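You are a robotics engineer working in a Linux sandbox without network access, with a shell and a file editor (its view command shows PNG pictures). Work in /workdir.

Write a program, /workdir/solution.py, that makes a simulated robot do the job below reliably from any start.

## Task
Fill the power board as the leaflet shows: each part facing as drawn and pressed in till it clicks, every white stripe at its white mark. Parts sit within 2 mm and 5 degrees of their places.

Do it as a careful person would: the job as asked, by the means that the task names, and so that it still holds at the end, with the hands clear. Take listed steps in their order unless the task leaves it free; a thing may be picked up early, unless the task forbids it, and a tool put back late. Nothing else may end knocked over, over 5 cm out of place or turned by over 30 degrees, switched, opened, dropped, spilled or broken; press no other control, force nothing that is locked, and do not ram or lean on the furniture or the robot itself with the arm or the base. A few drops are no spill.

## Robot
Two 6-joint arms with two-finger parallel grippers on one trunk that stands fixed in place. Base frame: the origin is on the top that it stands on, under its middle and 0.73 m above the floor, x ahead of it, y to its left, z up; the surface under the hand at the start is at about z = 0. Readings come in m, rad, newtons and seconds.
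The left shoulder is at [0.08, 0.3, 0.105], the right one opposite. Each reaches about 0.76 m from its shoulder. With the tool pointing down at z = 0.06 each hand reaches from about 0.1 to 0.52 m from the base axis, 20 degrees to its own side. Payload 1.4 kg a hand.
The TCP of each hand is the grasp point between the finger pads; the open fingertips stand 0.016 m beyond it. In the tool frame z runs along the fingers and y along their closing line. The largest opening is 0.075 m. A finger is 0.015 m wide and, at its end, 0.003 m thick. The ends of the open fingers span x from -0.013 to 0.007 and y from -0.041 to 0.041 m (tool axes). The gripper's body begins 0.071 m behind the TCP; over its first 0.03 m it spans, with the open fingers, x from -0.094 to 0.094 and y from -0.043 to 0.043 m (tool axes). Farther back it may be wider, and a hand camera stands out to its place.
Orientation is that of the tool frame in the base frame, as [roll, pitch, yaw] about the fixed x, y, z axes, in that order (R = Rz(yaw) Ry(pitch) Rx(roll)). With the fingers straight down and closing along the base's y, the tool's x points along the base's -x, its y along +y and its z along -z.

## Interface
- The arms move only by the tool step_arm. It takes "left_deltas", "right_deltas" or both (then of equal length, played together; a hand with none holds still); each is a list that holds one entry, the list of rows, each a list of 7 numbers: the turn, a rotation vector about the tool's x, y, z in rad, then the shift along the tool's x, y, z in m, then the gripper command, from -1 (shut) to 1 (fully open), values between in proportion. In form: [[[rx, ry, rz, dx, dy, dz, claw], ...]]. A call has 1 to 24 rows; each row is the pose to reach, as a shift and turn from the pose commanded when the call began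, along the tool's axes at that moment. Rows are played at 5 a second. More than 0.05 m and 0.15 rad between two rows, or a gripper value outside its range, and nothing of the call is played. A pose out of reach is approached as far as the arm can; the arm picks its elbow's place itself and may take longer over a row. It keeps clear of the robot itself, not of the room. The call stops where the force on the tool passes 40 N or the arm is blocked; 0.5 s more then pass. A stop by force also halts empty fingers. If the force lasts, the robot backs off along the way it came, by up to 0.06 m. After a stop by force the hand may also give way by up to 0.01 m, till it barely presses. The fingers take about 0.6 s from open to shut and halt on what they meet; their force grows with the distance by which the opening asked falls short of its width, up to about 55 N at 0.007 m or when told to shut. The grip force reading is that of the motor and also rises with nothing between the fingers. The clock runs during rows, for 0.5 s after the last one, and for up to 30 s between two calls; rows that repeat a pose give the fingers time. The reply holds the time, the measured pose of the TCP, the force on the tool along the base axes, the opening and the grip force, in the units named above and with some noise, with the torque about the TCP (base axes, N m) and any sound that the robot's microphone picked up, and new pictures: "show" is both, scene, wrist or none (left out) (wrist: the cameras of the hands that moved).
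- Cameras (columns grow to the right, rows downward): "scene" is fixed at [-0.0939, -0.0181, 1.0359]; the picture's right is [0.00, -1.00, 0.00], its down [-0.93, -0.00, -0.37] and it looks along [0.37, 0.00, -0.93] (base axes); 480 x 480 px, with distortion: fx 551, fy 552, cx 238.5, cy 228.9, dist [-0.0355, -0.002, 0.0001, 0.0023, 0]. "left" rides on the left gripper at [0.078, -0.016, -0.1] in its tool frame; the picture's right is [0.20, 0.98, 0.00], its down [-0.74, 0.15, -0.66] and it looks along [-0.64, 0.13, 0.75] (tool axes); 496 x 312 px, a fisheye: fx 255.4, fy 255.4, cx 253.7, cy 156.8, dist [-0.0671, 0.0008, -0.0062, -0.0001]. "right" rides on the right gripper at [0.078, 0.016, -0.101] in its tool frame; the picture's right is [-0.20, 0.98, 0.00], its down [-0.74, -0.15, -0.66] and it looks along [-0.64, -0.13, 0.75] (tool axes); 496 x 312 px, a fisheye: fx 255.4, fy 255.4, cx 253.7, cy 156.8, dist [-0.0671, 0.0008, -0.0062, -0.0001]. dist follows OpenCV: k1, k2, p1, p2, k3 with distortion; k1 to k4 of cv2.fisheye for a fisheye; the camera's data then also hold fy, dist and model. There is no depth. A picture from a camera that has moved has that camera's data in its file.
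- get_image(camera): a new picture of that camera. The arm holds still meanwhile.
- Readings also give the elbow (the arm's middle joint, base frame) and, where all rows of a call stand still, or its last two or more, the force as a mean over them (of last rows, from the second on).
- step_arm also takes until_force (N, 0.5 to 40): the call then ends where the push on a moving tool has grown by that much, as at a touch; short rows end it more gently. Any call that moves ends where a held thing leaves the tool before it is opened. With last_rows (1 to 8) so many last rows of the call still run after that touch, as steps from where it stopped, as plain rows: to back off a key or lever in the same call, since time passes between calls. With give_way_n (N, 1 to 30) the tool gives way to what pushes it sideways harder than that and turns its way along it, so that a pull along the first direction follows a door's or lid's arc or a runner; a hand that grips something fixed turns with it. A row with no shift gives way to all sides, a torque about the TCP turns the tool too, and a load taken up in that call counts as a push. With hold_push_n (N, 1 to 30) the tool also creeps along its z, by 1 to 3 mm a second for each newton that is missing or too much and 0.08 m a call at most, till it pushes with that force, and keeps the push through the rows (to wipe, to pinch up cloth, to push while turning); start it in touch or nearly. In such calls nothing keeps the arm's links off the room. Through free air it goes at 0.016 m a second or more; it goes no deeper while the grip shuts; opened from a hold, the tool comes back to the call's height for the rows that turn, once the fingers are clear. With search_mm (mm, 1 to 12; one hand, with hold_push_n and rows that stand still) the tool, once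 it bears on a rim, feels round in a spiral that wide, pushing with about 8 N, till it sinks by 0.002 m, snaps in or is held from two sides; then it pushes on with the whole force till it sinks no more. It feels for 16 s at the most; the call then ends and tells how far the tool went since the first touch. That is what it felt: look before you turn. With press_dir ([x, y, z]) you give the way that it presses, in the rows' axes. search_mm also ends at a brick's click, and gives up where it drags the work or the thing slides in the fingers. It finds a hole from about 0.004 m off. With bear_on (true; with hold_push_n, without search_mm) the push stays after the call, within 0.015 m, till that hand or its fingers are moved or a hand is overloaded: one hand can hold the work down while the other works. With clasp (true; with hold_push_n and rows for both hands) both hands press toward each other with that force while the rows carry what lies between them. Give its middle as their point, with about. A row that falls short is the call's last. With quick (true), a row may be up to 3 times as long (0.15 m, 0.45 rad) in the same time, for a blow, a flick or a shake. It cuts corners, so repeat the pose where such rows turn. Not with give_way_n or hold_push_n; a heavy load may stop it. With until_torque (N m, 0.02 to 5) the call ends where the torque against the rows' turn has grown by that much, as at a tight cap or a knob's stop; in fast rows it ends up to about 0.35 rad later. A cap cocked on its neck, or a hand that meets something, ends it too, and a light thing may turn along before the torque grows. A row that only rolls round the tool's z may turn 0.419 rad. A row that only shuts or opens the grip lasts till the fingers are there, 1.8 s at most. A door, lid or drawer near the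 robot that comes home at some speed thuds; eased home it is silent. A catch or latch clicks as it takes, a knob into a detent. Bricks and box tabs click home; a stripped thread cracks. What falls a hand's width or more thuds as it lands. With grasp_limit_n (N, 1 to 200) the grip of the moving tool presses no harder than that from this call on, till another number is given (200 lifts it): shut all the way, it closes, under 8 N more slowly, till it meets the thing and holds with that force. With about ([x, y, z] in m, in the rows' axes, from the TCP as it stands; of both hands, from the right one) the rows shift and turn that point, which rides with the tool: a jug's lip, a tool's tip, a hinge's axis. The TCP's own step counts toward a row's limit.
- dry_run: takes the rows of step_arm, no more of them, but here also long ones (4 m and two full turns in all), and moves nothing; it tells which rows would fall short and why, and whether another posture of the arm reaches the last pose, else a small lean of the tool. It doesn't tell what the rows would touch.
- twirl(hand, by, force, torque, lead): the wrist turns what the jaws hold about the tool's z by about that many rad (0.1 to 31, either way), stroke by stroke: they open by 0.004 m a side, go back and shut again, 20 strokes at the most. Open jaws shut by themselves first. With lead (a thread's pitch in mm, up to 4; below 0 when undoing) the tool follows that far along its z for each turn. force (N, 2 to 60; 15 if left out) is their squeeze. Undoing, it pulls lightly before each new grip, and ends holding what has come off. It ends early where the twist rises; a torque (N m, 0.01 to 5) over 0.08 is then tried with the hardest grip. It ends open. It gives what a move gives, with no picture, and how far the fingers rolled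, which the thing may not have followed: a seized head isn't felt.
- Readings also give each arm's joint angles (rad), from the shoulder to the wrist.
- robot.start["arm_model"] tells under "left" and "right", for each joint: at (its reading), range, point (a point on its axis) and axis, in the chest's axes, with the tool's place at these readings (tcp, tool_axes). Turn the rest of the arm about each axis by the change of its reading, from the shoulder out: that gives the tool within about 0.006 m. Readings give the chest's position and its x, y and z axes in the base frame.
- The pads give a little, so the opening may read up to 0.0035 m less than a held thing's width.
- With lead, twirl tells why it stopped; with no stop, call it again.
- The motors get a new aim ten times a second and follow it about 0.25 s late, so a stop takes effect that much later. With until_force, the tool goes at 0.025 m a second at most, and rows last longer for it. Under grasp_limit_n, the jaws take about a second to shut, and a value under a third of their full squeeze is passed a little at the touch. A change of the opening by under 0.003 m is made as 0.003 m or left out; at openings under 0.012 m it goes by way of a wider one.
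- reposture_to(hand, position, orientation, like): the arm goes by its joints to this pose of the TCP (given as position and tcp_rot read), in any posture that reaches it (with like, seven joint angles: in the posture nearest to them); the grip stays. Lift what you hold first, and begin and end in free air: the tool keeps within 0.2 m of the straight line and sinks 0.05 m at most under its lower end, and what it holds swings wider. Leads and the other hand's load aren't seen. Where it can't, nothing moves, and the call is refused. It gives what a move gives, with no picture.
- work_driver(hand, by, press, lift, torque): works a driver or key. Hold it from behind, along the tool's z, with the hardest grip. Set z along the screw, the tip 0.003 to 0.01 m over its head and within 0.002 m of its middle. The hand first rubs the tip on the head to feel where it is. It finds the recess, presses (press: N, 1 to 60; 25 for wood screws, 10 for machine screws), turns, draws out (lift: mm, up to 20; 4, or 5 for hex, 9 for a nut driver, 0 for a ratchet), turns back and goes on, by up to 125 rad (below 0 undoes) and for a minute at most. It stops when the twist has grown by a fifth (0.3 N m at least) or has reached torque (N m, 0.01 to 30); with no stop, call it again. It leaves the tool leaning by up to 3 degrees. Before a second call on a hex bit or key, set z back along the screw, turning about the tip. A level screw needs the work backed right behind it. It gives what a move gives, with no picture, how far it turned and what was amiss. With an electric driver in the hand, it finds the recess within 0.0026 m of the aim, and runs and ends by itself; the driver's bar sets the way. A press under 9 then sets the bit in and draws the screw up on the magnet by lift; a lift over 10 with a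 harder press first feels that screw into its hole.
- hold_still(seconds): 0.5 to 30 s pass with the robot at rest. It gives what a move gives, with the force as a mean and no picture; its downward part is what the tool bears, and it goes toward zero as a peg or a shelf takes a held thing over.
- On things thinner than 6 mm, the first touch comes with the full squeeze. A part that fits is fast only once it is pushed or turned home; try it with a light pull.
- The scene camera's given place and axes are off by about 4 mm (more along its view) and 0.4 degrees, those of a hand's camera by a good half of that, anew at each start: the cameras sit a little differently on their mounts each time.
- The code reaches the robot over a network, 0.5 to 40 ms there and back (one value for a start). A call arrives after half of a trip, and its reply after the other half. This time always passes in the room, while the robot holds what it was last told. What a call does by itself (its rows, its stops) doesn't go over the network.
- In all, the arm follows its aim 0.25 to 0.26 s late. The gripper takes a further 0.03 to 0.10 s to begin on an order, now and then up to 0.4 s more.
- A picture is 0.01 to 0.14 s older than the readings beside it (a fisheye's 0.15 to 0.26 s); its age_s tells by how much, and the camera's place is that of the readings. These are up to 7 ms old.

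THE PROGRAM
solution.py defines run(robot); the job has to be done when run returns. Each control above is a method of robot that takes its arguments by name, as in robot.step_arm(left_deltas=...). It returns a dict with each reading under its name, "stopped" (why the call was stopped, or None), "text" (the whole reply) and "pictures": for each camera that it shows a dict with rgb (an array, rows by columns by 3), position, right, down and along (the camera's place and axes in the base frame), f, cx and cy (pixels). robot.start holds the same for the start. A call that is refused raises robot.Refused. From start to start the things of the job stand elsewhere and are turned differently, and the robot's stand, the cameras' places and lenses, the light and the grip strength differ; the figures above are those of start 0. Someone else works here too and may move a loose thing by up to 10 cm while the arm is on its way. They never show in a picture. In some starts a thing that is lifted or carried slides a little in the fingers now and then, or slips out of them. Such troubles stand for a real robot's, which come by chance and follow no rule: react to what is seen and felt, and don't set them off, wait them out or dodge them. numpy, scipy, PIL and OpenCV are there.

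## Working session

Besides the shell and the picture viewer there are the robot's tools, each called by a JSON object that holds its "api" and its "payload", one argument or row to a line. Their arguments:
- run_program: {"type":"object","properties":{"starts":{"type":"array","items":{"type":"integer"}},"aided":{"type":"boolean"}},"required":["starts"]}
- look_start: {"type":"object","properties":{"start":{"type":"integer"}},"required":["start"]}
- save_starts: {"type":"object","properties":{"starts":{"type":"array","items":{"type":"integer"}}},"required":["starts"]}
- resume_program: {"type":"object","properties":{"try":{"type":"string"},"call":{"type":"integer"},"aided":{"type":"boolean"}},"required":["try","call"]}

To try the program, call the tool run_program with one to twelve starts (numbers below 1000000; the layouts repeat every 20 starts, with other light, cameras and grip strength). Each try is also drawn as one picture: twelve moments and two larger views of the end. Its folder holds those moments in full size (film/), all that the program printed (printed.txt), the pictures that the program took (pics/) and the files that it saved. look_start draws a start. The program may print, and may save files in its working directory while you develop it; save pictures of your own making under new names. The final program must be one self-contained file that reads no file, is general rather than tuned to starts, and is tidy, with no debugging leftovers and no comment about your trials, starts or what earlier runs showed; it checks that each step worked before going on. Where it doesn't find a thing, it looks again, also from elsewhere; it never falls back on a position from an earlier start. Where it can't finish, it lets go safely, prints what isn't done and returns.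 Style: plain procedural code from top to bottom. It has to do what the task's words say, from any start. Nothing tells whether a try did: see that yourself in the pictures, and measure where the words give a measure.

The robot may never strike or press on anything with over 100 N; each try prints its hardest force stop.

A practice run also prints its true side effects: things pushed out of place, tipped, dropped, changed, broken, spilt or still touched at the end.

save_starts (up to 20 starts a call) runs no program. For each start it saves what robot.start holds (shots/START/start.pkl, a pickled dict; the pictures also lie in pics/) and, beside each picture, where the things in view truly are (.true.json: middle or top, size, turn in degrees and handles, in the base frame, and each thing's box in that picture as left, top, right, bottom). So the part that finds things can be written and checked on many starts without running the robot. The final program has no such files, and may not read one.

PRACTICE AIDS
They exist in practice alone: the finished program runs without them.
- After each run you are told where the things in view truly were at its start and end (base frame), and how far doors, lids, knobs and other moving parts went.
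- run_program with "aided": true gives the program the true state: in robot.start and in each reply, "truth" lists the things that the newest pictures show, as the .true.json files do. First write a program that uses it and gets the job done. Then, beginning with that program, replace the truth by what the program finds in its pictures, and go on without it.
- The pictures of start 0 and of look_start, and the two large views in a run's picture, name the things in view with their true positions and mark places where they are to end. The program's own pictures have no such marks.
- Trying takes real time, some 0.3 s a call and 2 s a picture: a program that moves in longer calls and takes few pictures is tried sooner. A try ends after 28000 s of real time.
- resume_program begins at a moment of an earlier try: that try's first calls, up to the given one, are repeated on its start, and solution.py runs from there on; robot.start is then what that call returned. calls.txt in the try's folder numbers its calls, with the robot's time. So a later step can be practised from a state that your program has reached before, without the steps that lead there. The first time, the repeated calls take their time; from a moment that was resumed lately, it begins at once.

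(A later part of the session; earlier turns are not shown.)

```bash
cd /workdir; cat src/15_sight.py src/20_calib.py src/25_room.py
```

```text
# ---------------------------------------------------------------- finding a part's pose in a picture

def prepare(view):
    """Adds to a view how well each pixel fits each paint, and the way its edges run."""
    view.log = np.log(cv2.GaussianBlur(view.rgb, (0, 0), 0.5) + 8)
    tone = np.stack([view.log[..., 0] - view.log[..., 1], view.log[..., 2] - view.log[..., 1], view.log[..., 1]], -1)
    few = tone[::3, ::3].reshape(-1, 3)
    grey = few[(abs(few[:, :2]).max(1) < 0.22) & (few[:, 2] >= np.percentile(few[:, 2], 55))]
    view.tone = tone - np.float32(np.median(grey, 0) if len(grey) > 50 else [0, 0, 4.9])
    width, counts = np.float32([0.04, 0.04, 0.12]), (80, 80, 40)
    cells = np.ravel_multi_index(tuple(np.moveaxis((view.tone / width + (40, 40, 28)).astype(int), -1, 0)), counts, mode="clip")
    usual = ndimage.gaussian_filter(np.bincount(cells.ravel(), minlength=np.prod(counts)).reshape(counts) / cells.size / width.prod(), 0.8)
    view.usual, view.fits = np.log(usual + 0.03).astype(np.float32).ravel()[cells], {}
    smooth = cv2.GaussianBlur(view.log, (0, 0), 0.6)
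    gx, gy = cv2.Sobel(smooth, cv2.CV_32F, 1, 0) / 8, cv2.Sobel(smooth, cv2.CV_32F, 0, 1) / 8
    xx, yy, xy = (gx * gx).sum(-1), (gy * gy).sum(-1), (gx * gy).sum(-1)
    view.grain = cv2.GaussianBlur(np.stack([yy - xx, -2 * xy], -1) / (xx + yy + 0.005)[..., None], (0, 0), 0.7)


def paint_fit(view, paint):
    """The log odds, for each pixel, that it shows this paint."""
    if paint not in view.fits:
        mean, spread = np.float32(PAINTS[paint]).reshape(2, 3)
        odds = -0.5 * (((view.tone - mean) / spread) ** 2).sum(-1) - np.log(15.75 * spread.prod()) - view.usual
        view.fits[paint] = np.clip(odds, -2, 3)
    return view.fits[paint]


def in_sight(view, points):
    """The pixels of points in the camera's frame, and whether nothing known stands before them."""
    pixels = project(view.lens, points)
    return pixels, sample(view.depth, pixels, cv2.INTER_NEAREST) > np.sqrt((points * points).sum(-1)) - 0.002


def likeness(view, model, poses, stride=1):
    """How well the picture shows the part at each of the poses, by colours and by edges, and how much of it is in sight."""
    M = (inverse(view.camera) @ poses).astype(np.float32)
    side = ((inverse(M)[:, :3, 3] - model.middle) @ SIGHT_LINES.T).argmax(1)
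    used = np.flatnonzero(model.skin_shown[np.unique(side)].any(0))[::stride]
    pixels, seen = in_sight(view, carry(M, model.skin[used].astype(np.float32)))
    area, colours = model.skin_shown[:, used][side], 0
    for paint in np.unique(model.paint[used]):
        own = model.paint[used] == paint
        colours += (sample(paint_fit(view, list(PAINTS)[paint]), pixels[:, own]) * area[:, own] * seen[:, own]).sum(1)
    colours, share = colours / area.sum(1).mean(), (area * seen).sum(1) / area.sum(1)
    used = np.flatnonzero(model.edge_shown[np.unique(side)].any(0))[::stride]
    pixels, seen = in_sight(view, carry(M, model.edge[used].astype(np.float32)))
    way = unit(project(view.lens, carry(M, (model.edge + model.along * MM)[used].astype(np.float32))) - pixels)
    grain, length = sample(view.grain, pixels), model.edge_shown[:, used][side]
    edges = grain[..., 0] * (way[..., 0] ** 2 - way[..., 1] ** 2) + grain[..., 1] * 2 * way[..., 0] * way[..., 1]
    return colours / 3 + (edges * length * seen).sum(1) / length.sum(1), share


def nudges(v):
    return pose(Rotation.from_rotvec(v[:, :3]).as_matrix(), v[:, 3:])


def best_near(views, model, start, spread, rounds=5, count=120):
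    """The pose round the start (covariance along the part's axes) that the pictures show best, by drawing and narrowing."""
    trust, mean, scatter = np.linalg.inv(spread), np.zeros(6), spread
    for _ in range(rounds):
        v = mean + now.chance.normal(size=(count, 6)) @ np.linalg.cholesky(scatter).T
        v[0] = mean
        scores = sum(likeness(view, model, start @ nudges(v), 2)[0] for view in views) / len(views) - 0.004 * ((v @ trust) * v).sum(1)
        best = v[np.argsort(-scores)[:count // 10]]
        mean, scatter = best.mean(0), 0.8 * np.cov(best.T) + 0.12 * scatter
    return start @ nudge(mean)


def edge_misses(view, model, M, reach):
    """For the part's edges: how far (pixels) the picture's edges lie from them, how that depends on the pose, and how clear they are."""
    shown = showing_edges(model, inverse(M)[:3, 3])
    points, along = model.edge[shown], model.along[shown]
    pixels, seen = in_sight(view, carry(M, points))
    by_point = pixel_jacobian(view.lens, carry(M, points)) @ M[:3, :3]
    across = unit((by_point @ along[..., None])[..., 0])[:, ::-1] * [1, -1]
    steps = np.arange(-reach - 1, reach + 1.1, 0.5)
    spots = pixels[:, None, None] + steps[:, None, None] * across[:, None, None] + np.array([-1, 0, 1])[:, None] * (across[:, ::-1] * [1, -1])[:, None, None]
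    strip = sample(view.rgb, spots, cv2.INTER_CUBIC).mean(2)
    slope = np.linalg.norm(strip[:, 2:] - strip[:, :-2], axis=-1) / (strip.mean((1, 2))[:, None] + 30)
    tops = (slope[:, 1:-1] >= slope[:, 2:]) & (slope[:, 1:-1] > slope[:, :-2])
    k, n = (tops * np.sqrt(slope[:, 1:-1]) * np.exp(-(steps[2:-2] / reach) ** 2)).argmax(1) + 1, np.arange(len(points))
    miss = steps[k + 1] + 0.5 * np.clip(peak(slope[n, k - 1], slope[n, k], slope[n, k + 1]), -1, 1)
    clear = tops[n, k - 1] * np.clip(slope[n, k] / 0.15 - 0.2, 0, 1) * seen
    return miss, np.einsum("na,nai->ni", across, by_point @ motion_jacobian(points)), clear


def fit_edges(view, model, start, spread, first=None):
    """The part's pose from its edges and from an expected pose; also what the picture alone tells, as information."""
    trust, fitted = np.linalg.inv(spread), start if first is None else first
    for reach in (3, 3, 2, 2, 1.5):
        miss, J, clear = edge_misses(view, model, inverse(view.camera) @ fitted, reach)
        step = np.zeros(6)
        for _ in range(3):
            weight = clear / (1 + ((miss - J @ step) / (0.45 * reach)) ** 2) ** 2 / 0.8 ** 2
            told = J.T * weight @ J
            step = np.linalg.solve(told + trust, J.T * weight @ miss + trust @ gap(fitted, start))
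        fitted = fitted @ nudge(step)
    return fitted, told


# ---------------------------------------------------------------- self-calibration on the board's print
# now.errors: the board's x, y, z and heading; then for each arm six joint offsets, six errors of the camera's mount,
# four of sag and six of the arm's foot.

ARM_ERRORS = {"left": slice(4, 26), "right": slice(26, 48)}
BACKLASH = np.array([0.003, 0.0013, 0.0005, 0.0005, 0.0014, 0.001])
READING_NOISE = np.diag([0.0018] * 3 + [0.0005] * 3) ** 2
USUAL_TORQUES = np.array([7.5, 5.3, 0.4, 0])
MASSES = [(1, 1.3, (0, 0, 0.13)), (2, 0.9, (0.12, 0, 0.05)), (3, 0.45, (0.06, 0, 0.03)), (4, 0.4, (0.03, 0, 0)), (5, 0.7, (0.015, 0, 0.08))]


def usual_errors():
    """The mean and the covariance of now.errors before anything is seen."""
    mean = [[0, 0.007, 0.005, 0, 0, 0] + [0] * 6 + [0.0005, 0, 0.006, 0.006] + [0.0045 * SIDE[hand], -0.015, 0, 0, 0, -0.001] for hand in HANDS]
    arm = np.diag([0.008, 0.009, 0.009, 0.04, 0.035, 0.045] + [0.004] * 3 + [0.002] * 3 + [0.001, 0.0015, 0.003, 0.004]
                  + [0.003, 0.005, 0.002, 0.003, 0.003, 0.002])
    arm[19, 3] = 0.009
    root = block_diag(np.diag([0.03, 0.03, 0.0003, 0.03]), arm, arm)
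    return np.r_[0.34, 0, BOARD_TOP, 0, np.ravel(mean)], root @ root.T


def set_errors(errors):
    now.errors = errors
    now.base = {hand: shift(shoulder(hand)) @ nudge(errors[ARM_ERRORS[hand]][16:]) @ shift(-shoulder(hand)) for hand in HANDS}


def board_pose():
    return pose(turn(now.errors[3] * Z), now.errors[:3])


def weight_torques(hand, q):
    """The torques that the arm's weight puts on its second to fifth joint."""
    frames = links(hand, q)
    axes = [frames[1][:3, 1], frames[2][:3, 1], frames[3][:3, 1], SIDE[hand] * frames[4][:3, 2]]
    moments = np.cumsum([9.81 * mass * carry(frames[k], middle) for k, mass, middle in MASSES[::-1]], 0)[::-1]
    weights = np.cumsum([9.81 * mass for _, mass, _ in MASSES[::-1]])[::-1]
    arms = [moments[j] - weights[j] * frames[j + 1][:3, 3] for j in range(4)]
    return np.array([a[1] * r[0] - a[0] * r[1] for a, r in zip(axes, arms)])


def joint_errors(hand, q):
    """True less read joint angles."""
    errors = now.errors[ARM_ERRORS[hand]]
    return errors[:6] + np.r_[0, errors[12:16] * (weight_torques(hand, q) - USUAL_TORQUES), 0]


def camera_mount(hand):
    return now.mount[hand] @ nudge(now.errors[ARM_ERRORS[hand]][6:12])


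def read_tool(hand):
    return pose(Rotation.from_euler("xyz", now.reading[hand + "_tcp_rot"]).as_matrix(), now.reading[hand + "_position"])


def read_joints(hand):
    """The joint angles, refined by the tool's pose, which is read more finely."""
    q = np.array(now.reading[hand + "_joint angles"])[[0, 1, 3, 4, 5, 6]]
    G, sharpness = tool_pose(hand, q), np.array([1, 1, 1, 6, 6, 6])
    J = jacobian(hand, q, G) * sharpness[:, None]
    return q + np.linalg.solve(J.T @ J + np.eye(6), J.T @ (sharpness * gap(G, now.base[hand] @ read_tool(hand))))


def taut_joints(hand):
    """The read joint angles less the play that the motors have taken up."""
    q = read_joints(hand)
    return q - BACKLASH * np.clip((now.aim[hand] - q) / 0.004, -1, 1)


def true_joints(hand):
    q = taut_joints(hand)
    return q + joint_errors(hand, q)


def true_tool(hand):
    return tool_pose(hand, true_joints(hand))


def expected_camera(hand, q):
    """The camera's pose over the board at these read joint angles, and how it depends on now.errors."""
    angles = q + joint_errors(hand, q)
    camera = tool_pose(hand, angles) @ camera_mount(hand)
    by_joints, J = jacobian(hand, angles, camera), np.zeros((6, len(now.errors)))
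    J[:, ARM_ERRORS[hand]] = np.c_[by_joints, np.eye(6), by_joints[:, 1:5] * (weight_torques(hand, q) - USUAL_TORQUES),
                                   carry_nudge(shift(-shoulder(hand)) @ camera)]
    J[:, :4] = -carry_nudge(shift(-now.errors[:3]) @ camera)[:, [3, 4, 5, 2]]
    return inverse(board_pose()) @ camera, J


def calibrate():
    """Fits now.errors to all the sights of the board."""
    for _ in range(2 if len(now.sights) < 12 else 1):
        trust = np.linalg.inv(now.first_spread)
        pull = trust @ (now.first_errors - now.errors)
        for sight in now.sights:
            camera, J = expected_camera(sight.hand, sight.q)
            blend = np.linalg.inv(np.eye(6) + sight.told @ READING_NOISE)
            miss = sight.told @ gap(camera, sight.camera) + sight.pull
            trust += J.T @ blend @ sight.told @ J
            pull += J.T @ blend @ miss
        now.spread = np.linalg.inv(trust)
        set_errors(now.errors + now.spread @ pull)


def place_view(view):
    """Sets the camera's pose of a hand's picture from the joint angles and, where it shows, from the board."""
    camera, J = expected_camera(view.hand, view.q)
    fitted, told, pull, view.marks = register(view, camera, J @ now.spread @ J.T + READING_NOISE)
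    if view.marks >= 10:
        now.sights = [s for s in now.sights if s.hand != view.hand or s.marks > view.marks + 5 or abs(s.q - view.q).max() > 0.15]
        now.sights.append(Record(hand=view.hand, q=view.q, camera=fitted, told=told, pull=pull, marks=view.marks))
        calibrate()
    view.camera = board_pose() @ (fitted if view.marks >= 4 else camera)


# ---------------------------------------------------------------- the robot's shape and what it must keep clear of (mm)

FINGER = [(16, -11, 5, 3), (-10, -26, 8, 10), (-35, -56, 8, 19), (-50, -88, 8, 24)]
ARM_BALLS = [(1, 0, 0, 70, 40), (1, 0, 0, 135, 40), (1, 0, 0, 200, 40), (1, 0, 0, 264, 50), (2, 35, 0, 50, 42), (2, 95, 0, 60, 35),
             (2, 145, 0, 60, 33), (2, 195, 0, 60, 33), (2, 245, 0, 60, 43), (3, 35, 0, 35, 38), (3, 74, 0, 55, 38), (4, -5, 0, 0, 38)]
BENCH = [(-82, 82, -124, 124, 21.5), (-62, 62, 106, 124, 25), (-62, 62, -124, -106, 25), (-6, 26, 384, 416, 80), (-118, -62, 432, 478, 39), (-55, 75, -470, -340, 44),
         (-131, -89, -533, -347, 27), (-12, 102, -622, -508, 26)]


def finger_balls():
    """Balls (x, y, z, radius) that fill a finger; y runs outward from its pad."""
    table, balls = np.array(FINGER[::-1], float), []
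    for z in (14.5, 11, 7, 2, -4, -11, -19, -28, -38, -49):
        low, high, thick = (np.interp(z, table[:, 0], table[:, k]) for k in (1, 2, 3))
        count = int((high - low) / max(0.8 * thick, 5)) + 1
        balls += [(x, thick / 2, z, thick / 2) for x in np.linspace(low + thick / 2, high - thick / 2, count)]
    return np.array(balls) * MM


FINGER_BALLS = finger_balls()


def hand_balls(hand, opening):
    """Balls that fill the gripper, in the tool's frame."""
    body = [(x, y, -73, 18) for x in (-76, -55, -34, -13) for y in (-25, 0, 25)] + [(-44, 0, -103, 32), (-44, 0, -133, 32), (-74, 0, -95, 20)]
    camera = [(x, -SIDE[hand] * x / 5, -116, 9) for x in (-5, 10, 25, 40, 55)] + [(81, -16 * SIDE[hand], -108, 19)]
    finger = FINGER_BALLS + [0, opening / 2, 0, 0]
    return np.concatenate([finger, finger * [1, -1, 1, 1], np.array(body + camera) * MM])


def move_balls(M, balls):
    middles = carry(M, balls[:, :3])
    return np.concatenate([middles, np.broadcast_to(balls[:, 3:], middles.shape[:-1] + (1,))], -1)


def arm_balls(hand, q):
    frames, balls = links(hand, q), np.array(ARM_BALLS)
    return np.concatenate([move_balls(frames[k], balls[balls[:, 0] == k, 1:] * MM) for k in (1, 2, 3, 4)], -2)


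def block(M, low, high):
    """A box between two corners in the frame M: the pose that leads into its own frame, and its half size."""
    low, high = np.array(low) * MM, np.array(high) * MM
    return inverse(M @ shift((low + high) / 2)), (high - low) / 2


def foot_blocks():
    return [block(shift([0.06, y, 0]), *box) for y in (-0.3, 0.3) for box in (((-40, -100, 0), (40, 100, 22)), ((-45, -45, 0), (55, 45, 140)))]


def fixed_blocks():
    """The table, the robot's feet and mast, and the fittings round the board."""
    level, base = board_pose() @ shift(-now.errors[2] * Z), np.eye(4)
    blocks = [block(base, (-2000, -2000, -500), (2000, 2000, 0)), block(base, (-45, -45, 0), (45, 45, 25)),
              block(base, (-25, -25, 0), (25, 25, 900)), *foot_blocks()]
    blocks += [block(level, (x0, y0, 0), (x1, y1, top)) for x0, x1, y0, y1, top in BENCH]
    return blocks + [block(level @ pose(turn(0.55 * Y), [0.176, y, 0]), (0, -213, 0), (200, 213, 320)) for y in (-0.57, 0, 0.57)]


def block_distances(balls, blocks):
    """How far each ball (last axis but one) is from the nearest block."""
    flat = np.nan_to_num(balls.reshape(-1, 4).astype(np.float32))
    low, high = flat[:, :3].min(0), flat[:, :3].max(0)
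    nearest = np.full(len(flat), 0.1, np.float32)
    for into, half in blocks:
        if (abs(carry(into, (low + high) / 2)) - half - abs(into[:3, :3]) @ (high - low) / 2).max() < 0.1:
            out = abs(np.float32(into[:3, :3]) @ flat[:, :3].T + np.float32(into[:3, 3:])) - np.float32(half[:, None])
            nearest = np.minimum(nearest, np.sqrt((np.maximum(out, 0) ** 2).sum(0)) + np.minimum(out.max(0), 0))
    return (nearest - flat[:, 3]).reshape(balls.shape[:-1])


def ball_distance(a, b):
    """The least distance between two sets of balls, or between those of two stacks."""
    a, b = a.astype(np.float32), b.astype(np.float32)
    squares = (a[..., :3] ** 2).sum(-1)[..., None] + (b[..., :3] ** 2).sum(-1)[..., None, :] - 2 * a[..., :3] @ np.swapaxes(b[..., :3], -1, -2)
    return (np.sqrt(np.maximum(squares, 0)) - a[..., 3:] - b[..., None, :, 3]).min((-1, -2))


def rough_balls(hand, opening, load=()):
    """Fewer and larger balls round the gripper and its load."""
    finger = np.array([(-3, 2, 9, 9), (-7, 4, -6, 16), (-8, 8, -28, 18), (-35, 8, -30, 18), (-10, 12, -48, 18), (-42, 12, -50, 18),
                       (-72, 12, -52, 18)]) * MM + [0, opening / 2, 0, 0]
    return np.concatenate([finger, finger * [1, -1, 1, 1], hand_balls(hand, opening)[2 * len(FINGER_BALLS):], np.reshape(load, (-1, 4))])


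def width_of(hand):
    return now.reading[hand + "_width"]


def body_balls(hand, q, opening=None):
    tool = rough_balls(hand, width_of(hand) if opening is None else opening, load_balls(hand))
    return np.concatenate([arm_balls(hand, q), move_balls(tool_pose(hand, q), tool)], -2)


def self_room(hand, arm, tool):
    """The room between the hand and its own upper arm."""
    return ball_distance(arm[..., :4, :], np.concatenate([arm[..., 10:, :], tool], -2)) - 0.01


def clearance(hand, q, blocks, other=None, opening=None):
    """The room round the arm at each set of joint angles. The robot's own parts count as 1 cm larger."""
    balls = body_balls(hand, q, opening)
    room = np.minimum(block_distances(balls[..., 2:, :], blocks).min(-1), self_room(hand, balls[..., :12, :], balls[..., 12:, :]))
    return room if other is None else np.minimum(room, ball_distance(balls, other) - 0.01)


def within_limits(q, margin=0.05):
    return ((q > LIMITS[:, 0] + margin) & (q < LIMITS[:, 1] - margin)).all(-1)


def way_is_free(hand, path, blocks, other, ends):
    """Whether the arm keeps 2 cm clear along the path, or nearly as much as its ends have, near them."""
    fine = np.concatenate([np.linspace(a, b, int(abs(b - a).max() / 0.07) + 2) for a, b in zip(path, path[1:])])
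    needed = np.minimum.reduce([np.minimum(room - 0.003 + 0.05 * abs(fine - q).max(1), 0.02) for q, room in ends])
    return all((clearance(hand, fine[k::4], blocks, other) > needed[k::4]).all() for k in (2, 0, 1, 3) if len(fine) > k)


def find_way(hand, goal, blocks):
    """A path of joint angles to the goal, straight or by way of one or two other postures; None where there is none."""
    start, other = true_joints(hand), body_balls(OTHER[hand], true_joints(OTHER[hand]))
    ends = [(q, clearance(hand, q, blocks, other)) for q in (start, goal)]
    if way_is_free(hand, [start, goal], blocks, other, ends):
        return [goal]
    count = 500
    scatter = now.chance.normal(size=(count, 1, 6)) * now.chance.uniform(0.05, 0.6, (count, 1, 1)) * [0.7, 1, 1, 1, 0.7, 0.7]
    shares = np.sort(now.chance.uniform(-0.3, 1.3, (count, 2, 1)).clip(0, 1), 1)
    vias = start + shares * (goal - start) + scatter
    vias = vias[within_limits(vias).all(1)]
    vias = vias[(clearance(hand, vias, blocks, other) > 0.02).all(1)]
    lengths = [sum(np.linalg.norm(b - a) for a, b in zip([start, *via], [*via, goal])) for via in vias]
    return next(([*via, goal] for via in vias[np.argsort(lengths)] if way_is_free(hand, [start, *via, goal], blocks, other, ends)), None)


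def depth_image(view, balls, blocks):
    """For each pixel, how far away the nearest of the balls and blocks is; zero outside the lens's circle."""
    height, width = view.rgb.shape[:2]
    lines = rays(view.lens, np.stack(np.meshgrid(np.arange(0.5, width, 2), np.arange(0.5, height, 2)), -1)).reshape(-1, 3)
    depth = np.where(lines[:, 2] > 0.5, 9, 0).astype(np.float32)
    for into, half in blocks:
        M = into @ view.camera
        pace = np.float32(M[:3, :3] @ lines.T + 1e-9)
        a, b = np.float32(-half - M[:3, 3])[:, None] / pace, np.float32(half - M[:3, 3])[:, None] / pace
        enter, leave = np.minimum(a, b).max(0), np.maximum(a, b).min(0)
        depth = np.where((enter < leave) & (enter > 0), np.minimum(depth, enter), depth)
    depth = cv2.resize(depth.reshape(height // 2, width // 2), (width, height), interpolation=cv2.INTER_NEAREST)
    nearest, middles = np.full_like(depth, 9), carry(inverse(view.camera), balls[:, :3])
    ranges = np.linalg.norm(middles, axis=1)
    for k in np.argsort(-ranges):
        if ranges[k] > 2 * balls[k, 3] + 0.02 and middles[k, 2] > 0.35 * ranges[k]:
            radius = view.lens["f"] * np.arcsin(balls[k, 3] / ranges[k]) * (1.1 + 0.15 * (1 - middles[k, 2] / ranges[k])) + 2.5
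            cv2.circle(nearest, np.round(project(view.lens, middles[k])).astype(int), int(radius), float(ranges[k]), -1)
    return np.minimum(depth, nearest)
```

```bash
cd /workdir; cat src/30_motion.py src/40_things.py
```

```text
# ---------------------------------------------------------------- motion

# How far an aim must lead a moving joint (mrad): friction, friction per N m of load, offset, offset per N m; and the doubt of each.
LEADS = np.array([[5, 0, 0, 0], [5.5, 2.2, 0, 0], [5, 2.1, 0, -0.8], [11, 4, 0, 0], [12, 8, 0, 0], [12, 0, 0, 0]]) * MM
LEAD_DOUBTS = np.array([[2, 0, 1, 0], [3, 0.6, 2, 0.6], [3, 0.6, 2, 0.8], [3, 6, 2, 6], [4, 8, 2, 8], [4, 0, 2, 0]]) * MM
STIFFNESS = np.array([80, 80, 80, 10, 10, 10])
WIDEST = 0.075


def note(reply):
    now.reading = reply
    return reply


def play(aims, opening=None, **options):
    """Commands the hands through rows of joint angles; aims and opening are keyed by hand. Returns why it stopped."""
    now.opening.update(opening or {})
    count, first = max(len(rows) for rows in aims.values()), 0
    aims = {hand: np.array([rows[min(i, len(rows) - 1)] for i in range(count)]) for hand, rows in aims.items()}
    while first < count:
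        deltas, last = {}, min(first + 24, count)
        for hand, rows in aims.items():
            origin, claw = tool_pose(hand, now.aim[hand]), float(np.clip(2 * now.opening[hand] / WIDEST - 1, -1, 1))
            deltas[hand] = [gap(origin, G).tolist() + [claw] for G in tool_pose(hand, rows[first:last])]
            last = min([last] + [first + i for i, row in enumerate(deltas[hand]) if np.linalg.norm(row[:3]) > 2.5])
        try:
            reply = note(now.robot.step_arm(**{hand + "_deltas": [rows[:last - first]] for hand, rows in deltas.items()}, **options))
        except now.robot.Refused as refusal:
            return str(refusal)
        trouble = reply["stopped"] or ("out of reach" if "out of reach" in reply["text"] else None)
        for hand, rows in aims.items():
            now.aim[hand] = read_joints(hand) if trouble else rows[last - 1]
            now.sure[hand] &= not trouble and "hold_push_n" not in options
        if trouble:
            return trouble
        first = last
    return None


def spaced(hand, path, shift_step, turn_step):
    """Rows along a path of joint angles, no farther apart than the steps."""
    fine = np.concatenate([np.linspace(a, b, 12, endpoint=False) for a, b in zip(path, path[1:])] + [path[-1:]])
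    G = tool_pose(hand, fine)
    D = inverse(G[:-1]) @ G[1:]
    turned = np.arccos(np.clip((np.trace(D[:, :3, :3], axis1=1, axis2=2) - 1) / 2, -1, 1))
    steps = np.maximum.reduce([np.linalg.norm(D[:, :3, 3], axis=1) / shift_step, turned / turn_step,
                               abs(np.diff(fine, axis=0)).max(1) / (1.2 * turn_step)])
    along = np.r_[0, np.cumsum(steps + 1e-9)]
    pace = np.r_[0.5, np.ones(max(int(along[-1] - 0.3), 0)), 0.6, 0.2]
    wanted = np.cumsum(pace) / pace.sum() * along[-1]
    return np.stack([np.interp(wanted, along, fine[:, j]) for j in range(6)], -1)


def lead_terms(hand, q, way):
    torques = np.r_[0, weight_torques(hand, q), 0]
    return np.stack([way, way * abs(torques), np.ones(6), torques], -1)


def leads(hand, q, way):
    """How far the aims must lie beyond the joints to move them this way, as learnt from the latest moves."""
    terms = lead_terms(hand, q, way)
    expected = (terms * LEADS).sum(1)
    for j in range(6):
        moves = [move for move in now.moves[hand][-80:] if move.telling[j]]
        if moves:
            F, places = np.array([terms[j]] + [move.terms[j] for move in moves]), np.array([q] + [move.q for move in moves])
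            near = np.exp(-((places[:, None] - places) ** 2).sum(-1) / 0.4 ** 2)
            K = F * LEAD_DOUBTS[j] ** 2 @ F.T + 0.0025 ** 2 * (near * (1 + np.outer(F[:, 0], F[:, 0])) + 1.5 * np.eye(len(F)))
            expected[j] += K[0, 1:] @ np.linalg.solve(K[1:, 1:], [move.strain[j] for move in moves] - F[1:] @ LEADS[j])
    return expected


def follow(hand, path, shift_step, turn_step, rest, free=True, **options):
    """Makes the true joint angles follow the path, leading each joint by its friction. Returns why it stopped."""
    start, read = true_joints(hand), read_joints(hand)
    rows = spaced(hand, np.array([start, *path]), shift_step, turn_step)
    steps = np.diff(np.r_[[start], rows], axis=0)
    errors = np.linspace(joint_errors(hand, read), joint_errors(hand, rows[-1]), len(rows) + 1)[1:]
    lead = np.where(steps > 0, *[leads(hand, rows[-1], way * np.ones(6)) + way * BACKLASH for way in (1, -1)])
    aims = np.where(abs(rows - start).max(0) > 0.001, rows - errors + lead, now.aim[hand])
    aims = list(np.clip(aims, LIMITS[:, 0] + 0.003, LIMITS[:, 1] - 0.003))
    trouble = play({hand: aims + aims[-1:] * rest}, **options)
    if free and now.sure[hand] and not trouble:
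        q, way = read_joints(hand), np.sign(steps[-1])
        telling = ((q - read) * way > 0.006) & (steps[-3:].sum(0) * way > 0.006)
        now.moves[hand].append(Record(q=q, terms=lead_terms(hand, q, way), strain=now.aim[hand] - q, telling=telling))
    return trouble


def travel(hand, goal, rest=3):
    """Moves the arm briskly through free air to these true joint angles. Tells whether it got there."""
    for attempt in range(3):
        if not now.sure[hand]:
            set_aim(hand)
        path = find_way(hand, goal, all_blocks())
        if path is not None and not follow(hand, path, 0.07 / (1 + attempt), 0.28 / (1 + attempt), rest, quick=True):
            return True
    return False


def line(A, B, count=5):
    """Poses along the straight way from A to B."""
    v = gap(A, B)
    return np.array([A @ nudge(v * k / count) for k in range(1, count + 1)])


def glide(hand, G, step=0.012, rest=3, **options):
    """Moves the tool straight to the true pose G."""
    path = joints_for(hand, line(true_tool(hand), G))
    path = path[np.isfinite(path).all(1)]
    return follow(hand, path, step, 0.07, rest, **options) if len(path) else "out of reach"


def miss_of(hand, G, weights=(0.02, 0.02, 0.03, 1, 1, 1)):
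    """How far the tool is from the pose G; a turn counts by what it does a little way off."""
    return np.linalg.norm(gap(true_tool(hand), G) * weights)


def settle(hand, G, tolerance=0.001, weights=(0.02, 0.02, 0.03, 1, 1, 1), tries=5):
    """Works off what friction has left between the tool and the pose G. Joints move in small jerks, so it stirs as few as will do."""
    for _ in range(tries):
        q, here = true_joints(hand), true_tool(hand)
        miss, J = gap(here, G) * weights, jacobian(hand, q, here) * np.array(weights)[:, None]
        choices = []
        for moving in np.stack(grid(*[(0, 1)] * 6), -1):
            step = np.linalg.solve((J * moving).T @ (J * moving) + 0.02 ** 2 * np.eye(6), (J * moving).T @ miss)
            if (abs(step) >= 0.003 * moving).all() and within_limits(q + step, 0.015):
                choices.append((((miss - J @ step) ** 2).sum() + ((J * moving * 0.0025) ** 2).sum() + ((0.03 * step) ** 2).sum(), step))
        step = min(choices, key=lambda choice: choice[0])[1] if choices else np.zeros(6)
        if np.linalg.norm(miss) < tolerance or not step.any() or follow(hand, [q + step], 0.02, 0.1, 0):
            break
    return miss_of(hand, G, weights) < 2 * tolerance


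def push(hand, point, force, rows=5):
    """Bears on what the tool touches at the point with this force, by straining each joint as much as that takes."""
    q = read_joints(hand)
    strain = jacobian(hand, true_joints(hand), shift(point))[3:].T @ force / STIFFNESS
    way = np.clip(strain / 0.01, -1, 1) * [1, 1, 1, 0, 0, 0]
    aim = np.clip(q + strain + leads(hand, q, way), LIMITS[:, 0] + 0.003, LIMITS[:, 1] - 0.003)
    count = max(rows, int(abs(aim - now.aim[hand]).sum() / 0.1) + 1)
    return play({hand: [*np.linspace(now.aim[hand], aim, count + 1)[1:], aim]})


def grip(hand, opening):
    """Opens or shuts the fingers and gives the width that they come to."""
    play({hand: [now.aim[hand]] * 3}, {hand: opening})
    return width_of(hand)


def set_aim(hand):
    """Gives the arm an absolute aim where it stands, so that what it is commanded is known again."""
    q = np.clip(read_joints(hand), LIMITS[:, 0] + 0.02, LIMITS[:, 1] - 0.02)
    G = inverse(now.base[hand]) @ tool_pose(hand, q)
    try:
        note(now.robot.reposture_to(hand=hand, position=G[:3, 3].tolist(), orientation=Rotation.from_matrix(G[:3, :3]).as_euler("xyz").tolist()))
        now.aim[hand], now.sure[hand] = q, True
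    except now.robot.Refused:
        pass


def robot_balls(view):
    """The balls of both arms, those of the picture's own hand placed by its camera."""
    sets = [arm_balls(hand, true_joints(hand)) for hand in HANDS if hand != view.hand]
    return np.concatenate(sets + [move_balls(tool_in(view, hand), hand_balls(hand, width_of(hand))) for hand in HANDS])


def tool_in(view, hand):
    return view.camera @ inverse(camera_mount(hand)) if hand == view.hand else true_tool(hand)


def pose_in(view, thing):
    return tool_in(view, thing.hand) @ thing.pose if thing.hand else pose_of(thing)


def blocks_in(view, but=None):
    return [b for thing in now.things if thing is not but for b in thing_blocks(thing, pose_in(view, thing))]


def make_view(name, picture):
    lens = {key: picture[key] for key in ("f", "fy", "cx", "cy", "dist", "model")}
    view = Record(hand=name, lens=lens, rgb=picture["rgb"].astype(np.float32), camera=given_place(picture))
    view.grey = view.rgb[..., :2].mean(-1)
    if name != "scene":
        view.q, view.camera = taut_joints(name), true_tool(name) @ camera_mount(name)
        view.free = np.float32(depth_image(view, robot_balls(view), blocks_in(view)) > 5)
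        place_view(view)
    view.balls = robot_balls(view)
    prepare(view)
    return view


def look(name):
    return make_view(name, now.robot.get_image(camera=name)["pictures"][name])


def begin(robot):
    now.robot, now.reading, now.sights = robot, robot.start, []
    now.opening, now.sure, now.held = dict.fromkeys(HANDS, WIDEST), dict.fromkeys(HANDS, False), dict.fromkeys(HANDS)
    now.moves = {hand: [] for hand in HANDS}
    now.chance, now.things, now.unseen = np.random.default_rng(0), [], []
    now.aim = {hand: read_joints(hand) for hand in HANDS}
    now.mount = {hand: inverse(read_tool(hand)) @ given_place(robot.start["pictures"][hand]) for hand in HANDS}
    now.first_errors, now.first_spread = usual_errors()
    now.spread = now.first_spread
    set_errors(now.first_errors)


# ---------------------------------------------------------------- what is known of the things on the bench

# The parts in the leaflet's order, with the place (mm, board frame) of the middle of each one's underside.
PLACES = [("fuse", (-34, -13, 3.5)), ("fuse", (-61, -13, 3.5)), ("relay", (-53, 87, 0)), ("relay", (-53, 44, 0)),
          ("terminal block", (-55, -78, 0)), ("choke", (-2, 8, 0)), ("transformer", (-4, 75, 0)), ("control card", (-8, -66, 3.5)),
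          ("rectifier", (49, -72, 0)), ("capacitor", (49, 83, 0)), ("capacitor", (49, 38, 0)), ("capacitor", (49, -7, 0))]
SOCKETS = [((x - 7, y - 5.5, 0), (x + 7, y + 5.5, 13.5)) for x in (-34, -61) for y in (-29, 3)] + [((-13, -97.5, 0), (-3, -34.5, 11))]


def place_pose(place):
    return board_pose() @ shift(np.array(PLACES[place][1]) * MM)


def pose_of(thing):
    """A thing's pose in the base frame. thing.pose is given in the frame of the hand that holds it, else of the board."""
    return (true_tool(thing.hand) if thing.hand else board_pose()) @ thing.pose


def middle_of(thing):
    return carry(pose_of(thing), thing.model.middle)


def load_balls(hand):
    thing = now.held[hand]
    if thing is None:
        return []
    half = (thing.model.high - thing.model.low) / 2
    radius = min(half.min() + 0.002, 0.012)
    spots = np.stack(grid(*[np.linspace(-1, 1, int(h / radius + 0.8)) * max(h - 0.7 * radius, 0) for h in half]), -1)
    return move_balls(thing.pose, np.c_[thing.model.middle + spots, np.full(len(spots), radius)])


def thing_blocks(thing, P):
    """Boxes round a thing at the pose P."""
    main = [points for _, points in SHAPES[thing.kind] if np.ptp(points, axis=0).min() > 1.5 or np.ptp(points, axis=0).max() > 30]
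    return [block(P, points.min(0), points.max(0)) for points in (main if len(main) <= 3 else [np.concatenate(main)])]


def all_blocks(but=None):
    blocks = fixed_blocks() + [block(board_pose(), *corners) for corners in SOCKETS] + now.unseen
    return blocks + [b for thing in now.things if thing is not but and not thing.hand for b in thing_blocks(thing, pose_of(thing))]


def spread_about(model, P, angles, shifts):
    """The covariance along a part's axes of doubts that are given along the base's axes, about the part's middle."""
    A = carry_nudge(shift(-carry(P, model.middle)) @ P)
    return A @ np.diag(np.r_[np.broadcast_to(angles, 3), np.broadcast_to(shifts, 3)] ** 2) @ A.T


def resting_turns(kind):
    """The ways in which a part can lie, the usual one first."""
    if kind == "fuse":
        return np.eye(3)[None]
    if kind == "capacitor":
        return np.concatenate([turns(0, np.pi / 2) @ turns(2, np.arange(12) * np.pi / 6), turns(0, np.array([0, np.pi]))])
    tips = {"transformer": (-139, 139, -92, 92), "choke": (-95, 95)}.get(kind, (-90, 90))
    return np.concatenate([turns(1, np.radians([*tips, 0, 180])), turns(0, np.radians([90, -90]))])


def resting_poses(kind, rests, headings, spots):
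    """A part's poses for every rest, heading and spot (a point under its middle)."""
    model = model_of(kind)
    r, h, s = grid(np.arange(len(rests)), headings, np.arange(len(spots)))
    body = model.corners[model.corners[:, 2] >= 0] - model.middle
    R = turns(2, h) @ rests[r]
    return pose(R, spots[s] - R @ model.middle - (rests[:, 2] @ body.T).min(1)[r, None] * Z)


def joint_likeness(views, model, poses, stride=1):
    """The mean likeness over the pictures that have the part in sight."""
    scores, shares = np.array([likeness(view, model, poses, stride) for view in views]).swapaxes(0, 1)
    return scores.sum(0) / np.maximum(shares.mean(1).sum(), 0.8)


def locate(views, kind, spot, reach, rests):
    """The likeness and the pose of a part that lies near the spot."""
    model = model_of(kind)
    steps = np.arange(-reach, reach + 0.001, max(0.14 * model.size, 0.005) if kind != "fuse" else 0.004)
    spots = spot + np.stack(grid(steps, steps, [0]), -1)
    poses = resting_poses(kind, rests, np.arange(12 if kind == "fuse" else 24) * np.pi / 12, spots)
    scores = np.concatenate([joint_likeness(views, model, some, 4) for some in np.array_split(poses, len(poses) // 1500 + 1)])
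    found = []
    for _ in range(5):
        P = poses[scores.argmax()]
        scores[np.einsum("nij,ij->n", poses[:, :3, :3], P[:3, :3]) > 2.7] -= 0.3
        P = best_near(views, model, P, spread_about(model, P, (0.08, 0.08, 0.12), (0.003, 0.003, 0.003)), 4, 80)
        found.append((joint_likeness(views, model, P[None])[0], P))
    return max(found, key=lambda pair: pair[0])
```

```bash
cd /workdir; cat src/50_grasps.py src/60_handling.py
```

```text
# ---------------------------------------------------------------- choosing grasps

# Where a part can be gripped: the closing axis, the part's width along it, and the middle and half size of the faces (mm).
GRIPS = {
    "fuse": [(0, 9.8, (0, 0, 5), (0, 10, 0)), (1, 38, (0, 0, 5), (3.5, 0, 3.5))],
    "relay": [(0, 16, (0, 0, 11), (0, 14.5, 11)), (1, 29, (0, 0, 11), (8, 0, 11))],
    "terminal block": [(0, 16, (0, 0, 10), (0, 16, 10)), (1, 32, (0, 0, 10), (8, 0, 10))],
    "choke": [(0, 12, (0, 0, 19), (0, 11, 12)), (1, 32, (0, 0, 1.5), (9, 0, 1.5))],
    "transformer": [(0, 30, (0, 0, 20.5), (0, 11, 8)), (1, 42, (0, 0, 19), (8, 0, 19))],
    "control card": [(0, 10.8, (-4.6, 0, 24), (0, 17, 11)), (1, 54, (0, 0, 20), (0, 0, 20))],
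    "rectifier": [(0, 21, (2.5, 0, 33), (0, 25, 7)), (1, 50, (2.5, 0, 20), (10.5, 0, 20))],
    "capacitor": [(1, 35, (0, 0, 25), (0, 0, 24))],
}
PAD = np.array([-3, 0, 8]) * MM


def depth_in_pad(points):
    """How far inside the outline of a finger's pad points of the tool's frame lie."""
    x, z = points[..., 0], points[..., 2]
    return np.minimum.reduce([0.016 - z, 0.006 - x, 0.87 * (x + 0.011) - 0.45 * (z - 0.016), z + 0.016, x + 0.02])


def hold_of(faces, T):
    """How firmly pads hold the faces with the tool at T (part's frame): the spread of the points that they surely cover."""
    points = inverse(T)[:, None, :3] @ np.concatenate([faces, np.ones(faces.shape[:-1] + (1,))], -1)[..., None]
    points = points[..., 0][..., [0, 1, 2]]
    weight = np.clip(depth_in_pad(points) / 0.004, 0, 1)
    total = weight.sum(1) + 1e-9
    middle = (weight[..., None] * points).sum(1) / total[:, None]
    spread = np.sqrt((weight * ((points - middle[:, None])[..., [0, 2]] ** 2).sum(-1)).sum(1) / total)
    return spread * np.minimum(np.sort(weight, 1)[:, -2], 1)


def pick_from(options, keep):
    return Record(**{key: value[keep] for key, value in vars(options).items()})


def joined(sets):
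    return Record(**{key: np.concatenate([vars(options)[key] for options in sets]) for key in vars(sets[0])})


def gripper_balls(hand, G, openings):
    """The gripper's balls for a stack of tool poses and openings."""
    shut, wide = hand_balls(hand, 0), hand_balls(hand, 1)
    balls = shut + np.asarray(openings)[:, None, None] * (wide - shut)
    return np.concatenate([balls[..., :3] @ np.swapaxes(G[:, :3, :3], 1, 2) + G[:, None, :3, 3], balls[..., 3:]], -1)


@cache
def grasps_of(kind):
    """Tool poses T in the part's frame at which it can be held, with the width, the faces and the firmness of each."""
    model, sets = model_of(kind), []
    for axis, width, middle, half in GRIPS[kind]:
        middle, half, closing = np.array(middle) * MM, np.array(half) * MM, np.eye(3)[axis]
        counts = np.where(half > 0, 7 if (half > 0).sum() == 2 else 49, 1)
        faces = middle + np.stack(grid(*[np.linspace(-h, h, n) for h, n in zip(half, counts)]), -1)
        spots = middle + np.stack(grid(*[np.linspace(-1, 1, 2 * int(h / 0.0055 + 0.5) + 1) * max(h - 0.002, 0) for h in half]), -1)
        tilt, flip, spot = grid(np.arange(36) * np.pi / 18, (1, -1), np.arange(len(spots)))
        z = turns(axis, tilt) @ -Z
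        R = frame(z, np.cross(flip[:, None] * closing, z))
        T = pose(R, spots[spot] - R @ PAD)
        hold = hold_of(faces, T)
        balls = gripper_balls("left", T, np.full(len(T), width * MM + 0.003))
        keep = (hold > 0.002) & (block_distances(balls, thing_blocks(model, np.eye(4))).min(1) > 0)
        for spin in pose(turns(2, np.arange(12 if kind == "capacitor" else 1) * np.pi / 12)):
            sets.append(Record(T=spin @ T[keep], width=np.full(keep.sum(), width * MM), hold=hold[keep],
                               faces=np.broadcast_to(np.float32(carry(spin, faces)), (keep.sum(), 49, 3))))
    return joined(sets)


def likenesses(kind):
    """Poses, in a part's frame, in which it looks and works the same."""
    about = shift([0, 0, 0.005]) @ pose(turns(1, np.radians([0, -10, 10, -20, 20]))) @ shift([0, 0, -0.005]) if kind == "fuse" else np.eye(4)[None]
    return np.concatenate([about, about @ pose(turns(2, np.pi))]) if kind in ("fuse", "choke") else about


def posture_cost(q):
    """Grows as the joints near their limits or the elbow straightens."""
    room = np.minimum(q - LIMITS[:, 0], LIMITS[:, 1] - q) - [0, 0, 0.25, 0, 0, 0]
    return (np.clip(1 - room / 0.25, 0, 3) ** 2).sum(-1)


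def reachable(hand, G, back):
    """Which tool poses the arm can take, and also that far back along the tool and that far up."""
    return np.all([within_limits(joints_for(hand, M)) for M in (G, G @ shift(-back * Z), shift(back * Z) @ G)], 0)


def arm_has_room(hand, q, blocks):
    """Whether the arm itself is clear of the blocks, and the hand of the arm."""
    arm, tool = arm_balls(hand, q), move_balls(tool_pose(hand, q), rough_balls(hand, 0.05))
    return (block_distances(arm[:, 2:], blocks).min(1) > 0.012) & (self_room(hand, arm, tool) > 0.004)


def weak_cost(hold):
    return np.clip(1 - hold / 0.0045, 0, 1) ** 2 * 8


def fittings(hand, thing, place, grasps):
    """Those of the grasps with which the hand can press the part into its place, the best first."""
    sets, blocks = [], all_blocks(but=thing)
    for same in likenesses(thing.kind):
        G = place_pose(place) @ same @ grasps.T
        options = pick_from(Record(**vars(grasps) | {"G": G}), G[:, 2, 2] < -np.cos(0.56))
        sets.append(pick_from(options, reachable(hand, options.G, 0.03)))
    options = joined(sets)
    if len(options.G) == 0:
        return options
    q = joints_for(hand, options.G)
    room = block_distances(gripper_balls(hand, options.G, options.width + 0.005), blocks).min(1)
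    under = carry(inverse(options.T), np.array([[0, 0, thing.model.high[2] / 2]]))[:, 0] - PAD
    lever = np.linalg.norm((options.G[:, :2, :3] @ under[..., None])[..., 0], axis=1)
    options.cost = (np.arccos(-options.G[:, 2, 2].clip(-1, 1)) / 0.35) ** 2 + posture_cost(q) + weak_cost(options.hold) \
        + (lever / 0.005) ** 2 + 4 * np.clip(1 - room / 0.004, 0, 2) ** 2
    options = pick_from(options, (room > (-0.003 if thing.kind == "fuse" else 0.0005)) & arm_has_room(hand, q, blocks))
    return pick_from(options, np.argsort(options.cost))


def pickings(hand, thing, P):
    """The grasps with which the hand can take up the part from the pose P, the best first."""
    grasps, blocks = grasps_of(thing.kind), all_blocks(but=thing)
    G = P @ grasps.T
    grasps = pick_from(grasps, (G[:, 2, 2] < -np.cos(0.62)) & (abs(G[:, 2, 1]) < (0.14 if thing.kind == "capacitor" else 0.5)))
    k, lean = grid(np.arange(len(grasps.T)), np.radians([0, -6, 6, -12, 12, -18, 18]))
    options = pick_from(grasps, k)
    options.lean, options.G = lean, P @ options.T @ shift(PAD) @ pose(turns(0, lean)) @ shift(-PAD)
    options = pick_from(options, reachable(hand, options.G, 0.03))
    if len(options.G) == 0:
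        return options
    options.opening = np.minimum(options.width + 0.014, WIDEST)
    for _ in range(2):
        room = block_distances(gripper_balls(hand, options.G, options.opening)[:, :2 * len(FINGER_BALLS)], blocks).min(1)
        back = shift(-np.clip(0.0015 - room, 0, 0.01)[:, None] * Z)
        options.G, options.T = options.G @ back, options.T @ back
    options.hold = hold_of(options.faces, options.T @ shift(-abs(np.sin(options.lean) * options.width / 2)[:, None] * Z))
    options = pick_from(options, options.hold > 0.0012)
    if len(options.G) == 0:
        return options
    q = joints_for(hand, options.G)
    sweep = [gripper_balls(hand, options.G @ shift(-back * Z), opening) for back, opening in ((0, options.width), (0, options.opening), (0.012, options.opening), (0.025, options.opening))]
    room = block_distances(np.concatenate(sweep, 1), blocks).min(1)
    crowding = np.clip(1 - block_distances(body_balls(hand, q, 0.05)[:, 8:], foot_blocks()).min(1) / 0.035, 0, 1)
    lever = np.linalg.norm((carry(options.G, PAD[None])[:, 0] - carry(P, thing.model.middle))[:, :2], axis=1)
    options.cost = (np.arccos(-options.G[:, 2, 2].clip(-1, 1)) / 0.6) ** 2 + (options.lean * options.width / 0.004) ** 2 + posture_cost(q) \
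        + weak_cost(options.hold) + (lever / 0.015) ** 2 + 12 * crowding ** 2
    options = pick_from(options, (room > 0.0005) & within_limits(q) & arm_has_room(hand, q, blocks))
    return pick_from(options, np.argsort(options.cost))


def varied(options, count):
    """The best of the options that differ from one another."""
    left, kept = np.arange(len(options.T)), []
    while len(left) and len(kept) < count:
        kept.append(left[0])
        D = inverse(options.T[left[0]]) @ options.T[left] @ shift(PAD)
        left = left[(np.trace(D[:, :3, :3], axis1=1, axis2=2) < 2.93) | (np.linalg.norm(D[:, :3, 3] - PAD, axis=1) > 0.003)]
    return pick_from(options, np.array(kept, int))


def room_between(giver, gives, takes):
    """The room between the two grippers while one takes the part from the other, for each pair of grasps."""
    a = [gripper_balls(giver, gives.T @ shift(-back * Z), gives.width + wider) for back, wider in ((0, 0), (0, 0.008))]
    b = [gripper_balls(OTHER[giver], takes.T @ shift(-back * Z), takes.width + wider) for back, wider in ((0, 0.012), (0, 0))]
    return np.array([np.minimum(ball_distance(a[0][i], b[0]), ball_distance(a[1][i], b[1])) for i in range(len(gives.T))])


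def meeting(giver, thing, give, take, blocks):
    """The cost and the part's pose for handing it over with these two tool poses; None where the arms cannot meet."""
    taker, count = OTHER[giver], 12000
    R = Rotation.random(count, random_state=now.chance).as_matrix()
    R = R[((R @ give[:3, 2])[:, 2] < 0.1) & ((R @ take[:3, 2])[:, 2] < 0.1)]
    P = pose(R, now.chance.uniform([0.17, -0.15, 0.11], [0.4, 0.15, 0.24], (len(R), 3)) - R @ thing.model.middle)
    cost = 15 * P[:, 2, 3] + 5 * abs(P[:, 0, 3] - 0.22)
    for hand, T in ((giver, give), (taker, take), (giver, give @ shift(-0.04 * Z)), (taker, take @ shift(-0.04 * Z))):
        q = joints_for(hand, P @ T)
        keep = within_limits(q, 0.1)
        P, cost = P[keep], (cost + posture_cost(q) / 2 + 0.2 * abs(q[:, 4] - np.pi / 2))[keep]
    for k in np.argsort(cost)[:40]:
        qa, qb = (joints_for(hand, P[k] @ T @ shift(np.array([0, -0.04])[:, None] * Z)) for hand, T in ((giver, give), (taker, take)))
        if min(clearance(giver, qa, blocks, arm_balls(taker, qb[0])).min(), clearance(taker, qb, blocks, arm_balls(giver, qa[0])).min()) > 0.018:
            return cost[k], P[k]
    return None


def best_pair(giver, thing, gives, takes):
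    """The cheapest way of handing the part over from one of the first grasps to one of the second; None where there is none."""
    gives, takes = varied(gives, 30), varied(takes, 50)
    if len(gives.T) == 0 or len(takes.T) == 0:
        return None
    room = room_between(giver, gives, takes)
    cost = np.where(room > 0.002, gives.cost[:, None] + takes.cost + 6 * np.clip(1 - room / 0.008, 0, 1) ** 2, np.inf)
    for _ in range(6):
        i, j = np.unravel_index(cost.argmin(), cost.shape)
        if np.isinf(cost[i, j]):
            break
        met = meeting(giver, thing, gives.T[i], takes.T[j], all_blocks(but=thing))
        if met:
            return Record(cost=cost[i, j] + met[0], give=pick_from(gives, i), take=pick_from(takes, j), P=met[1], room=room[i, j])
        cost[np.ix_(*[np.einsum("nij,ij->n", o.T[:, :3, :3], o.T[k, :3, :3]) > 2.8 for o, k in ((gives, i), (takes, j))])] = np.inf
    return None


# ---------------------------------------------------------------- handling

def parked(hand):
    return joints_for(hand, pose(turn(0.3 * SIDE[hand] * Z) @ turn(-0.3 * Y) @ np.diag([-1, 1, -1]), [0.3, 0.42 * SIDE[hand], 0.17]))


def park(hand):
    return abs(true_joints(hand) - parked(hand)).max() < 0.06 or travel(hand, parked(hand), rest=1)


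def reach(hand, G):
    """Brings the hand to the pose G, and the other arm out of its way."""
    goal, other = joints_for(hand, G), OTHER[hand]
    if ball_distance(body_balls(hand, goal), body_balls(other, true_joints(other))) < 0.07:
        park(other)
    return travel(hand, goal) or (park(other) and travel(hand, goal)) or (park(hand) and travel(hand, goal))


def pose_over(hand, G, way, blocks):
    """A pose some centimetres from G along the way, leant if need be, from which the arm can travel freely."""
    outward = unit((G[:3, 3] - shoulder(hand)) * [1, 1, 0])
    height, lean = grid(np.arange(0.03, 0.1, 0.01), np.array([0, 0.1, 0.2, 0.3, -0.15]))
    poses = pose(Rotation.from_rotvec(lean[:, None] * np.cross(outward, Z)).as_matrix() @ G[:3, :3], G[:3, 3] + height[:, None] * way)
    q = joints_for(hand, poses)
    worth = np.minimum(clearance(hand, q, blocks), 0.022) - 0.02 * abs(lean) - 0.1 * abs(height - 0.05)
    return poses[np.where(within_limits(q, 0.03), worth, -1).argmax()]


def refit(view, thing, angles, shifts):
    """The likeness and the pose of a thing in a picture, near where it is expected."""
    view.depth = depth_image(view, view.balls, blocks_in(view, thing))
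    start = pose_in(view, thing)
    spread = spread_about(thing.model, start, angles, shifts)
    P = fit_edges(view, thing.model, start, spread, best_near([view], thing.model, start, 1.5 * spread))[0]
    return joint_likeness([view], thing.model, P[None])[0], P


def hold_look(hand, angles=0.05, shifts=0.002):
    """Looks how the thing sits in the fingers. Gives the picture, or None where the thing is gone."""
    thing, view = now.held[hand], look(hand)
    score, P = refit(view, thing, angles, shifts)
    thing.pose = inverse(tool_in(view, hand)) @ P
    return view


def hold(hand, thing, T):
    thing.hand, thing.pose, now.held[hand] = hand, inverse(T), thing


def let_go(hand, opening):
    thing = now.held[hand]
    if thing.hand == hand:
        thing.hand, thing.pose = None, inverse(board_pose()) @ pose_of(thing)
    now.held[hand] = None
    grip(hand, opening)


def pick(hand, thing, grasp):
    """Takes the thing up with a grasp that was chosen for its present pose."""
    relative = inverse(pose_of(thing)) @ grasp.G
    grip(hand, grasp.opening)
    if not reach(hand, pose_over(hand, grasp.G, unit(Z - grasp.G[:3, 2]), all_blocks())):
        return False
    for back in (0.025, 0):
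        view = look(hand)
        score, P = refit(view, thing, (0.03, 0.03, 0.08), (0.004, 0.004, 0.001))
        thing.pose = inverse(board_pose()) @ P
        G = true_tool(hand) @ inverse(tool_in(view, hand)) @ P @ relative
        glide(hand, G @ shift(-(back or 0.004) * Z))
        settle(hand, G @ shift(-(back or 0.004) * Z), 0.0015)
    glide(hand, G, free=False)
    width = grip(hand, 0)
    if abs(width - grasp.width) > 0.005:
        grip(hand, grasp.opening)
        glide(hand, G @ shift(-0.03 * Z))
        return False
    hold(hand, thing, grasp.T)
    glide(hand, pose_over(hand, G, Z, all_blocks()))
    hold_look(hand, 0.08, 0.003)
    return True


def hand_over(giver, thing, pair):
    """Passes the thing to the other hand."""
    taker = OTHER[giver]
    grip(taker, min(pair.take.width + 0.014, WIDEST))
    if not (reach(giver, pair.P @ inverse(thing.pose)) and travel(taker, joints_for(taker, pose_of(thing) @ pair.take.T @ shift(-0.05 * Z)))):
        return False
    for back in (0.025, 0):
        view = look(taker)
        score, P = refit(view, thing, 0.04, 0.003)
        G = true_tool(taker) @ inverse(tool_in(view, taker)) @ P @ pair.take.T
        glide(taker, G @ shift(-back * Z))
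        settle(taker, G @ shift(-back * Z), 0.0012)
    width = grip(taker, 0)
    hold(taker, thing, pair.take.T)
    let_go(giver, width_of(giver) + 0.01)
    glide(giver, true_tool(giver) @ shift(-0.05 * Z))
    hold_look(taker)
    return True


def line_up(hand, thing, target):
    """Brings the held part to the target pose by sight. Gives the tool pose that would have it there."""
    for _ in range(3):
        view = hold_look(hand, 0.03, 0.001)
        G = board_pose() @ target @ inverse(pose_in(view, thing)) @ true_tool(hand)
        miss = miss_of(hand, G)
        if miss > 0.004:
            glide(hand, G)
        settle(hand, G, 0.0007, (0.03, 0.03, 0.05, 1, 1, 0.4))
        if miss < 0.0015:
            break
    return G
```

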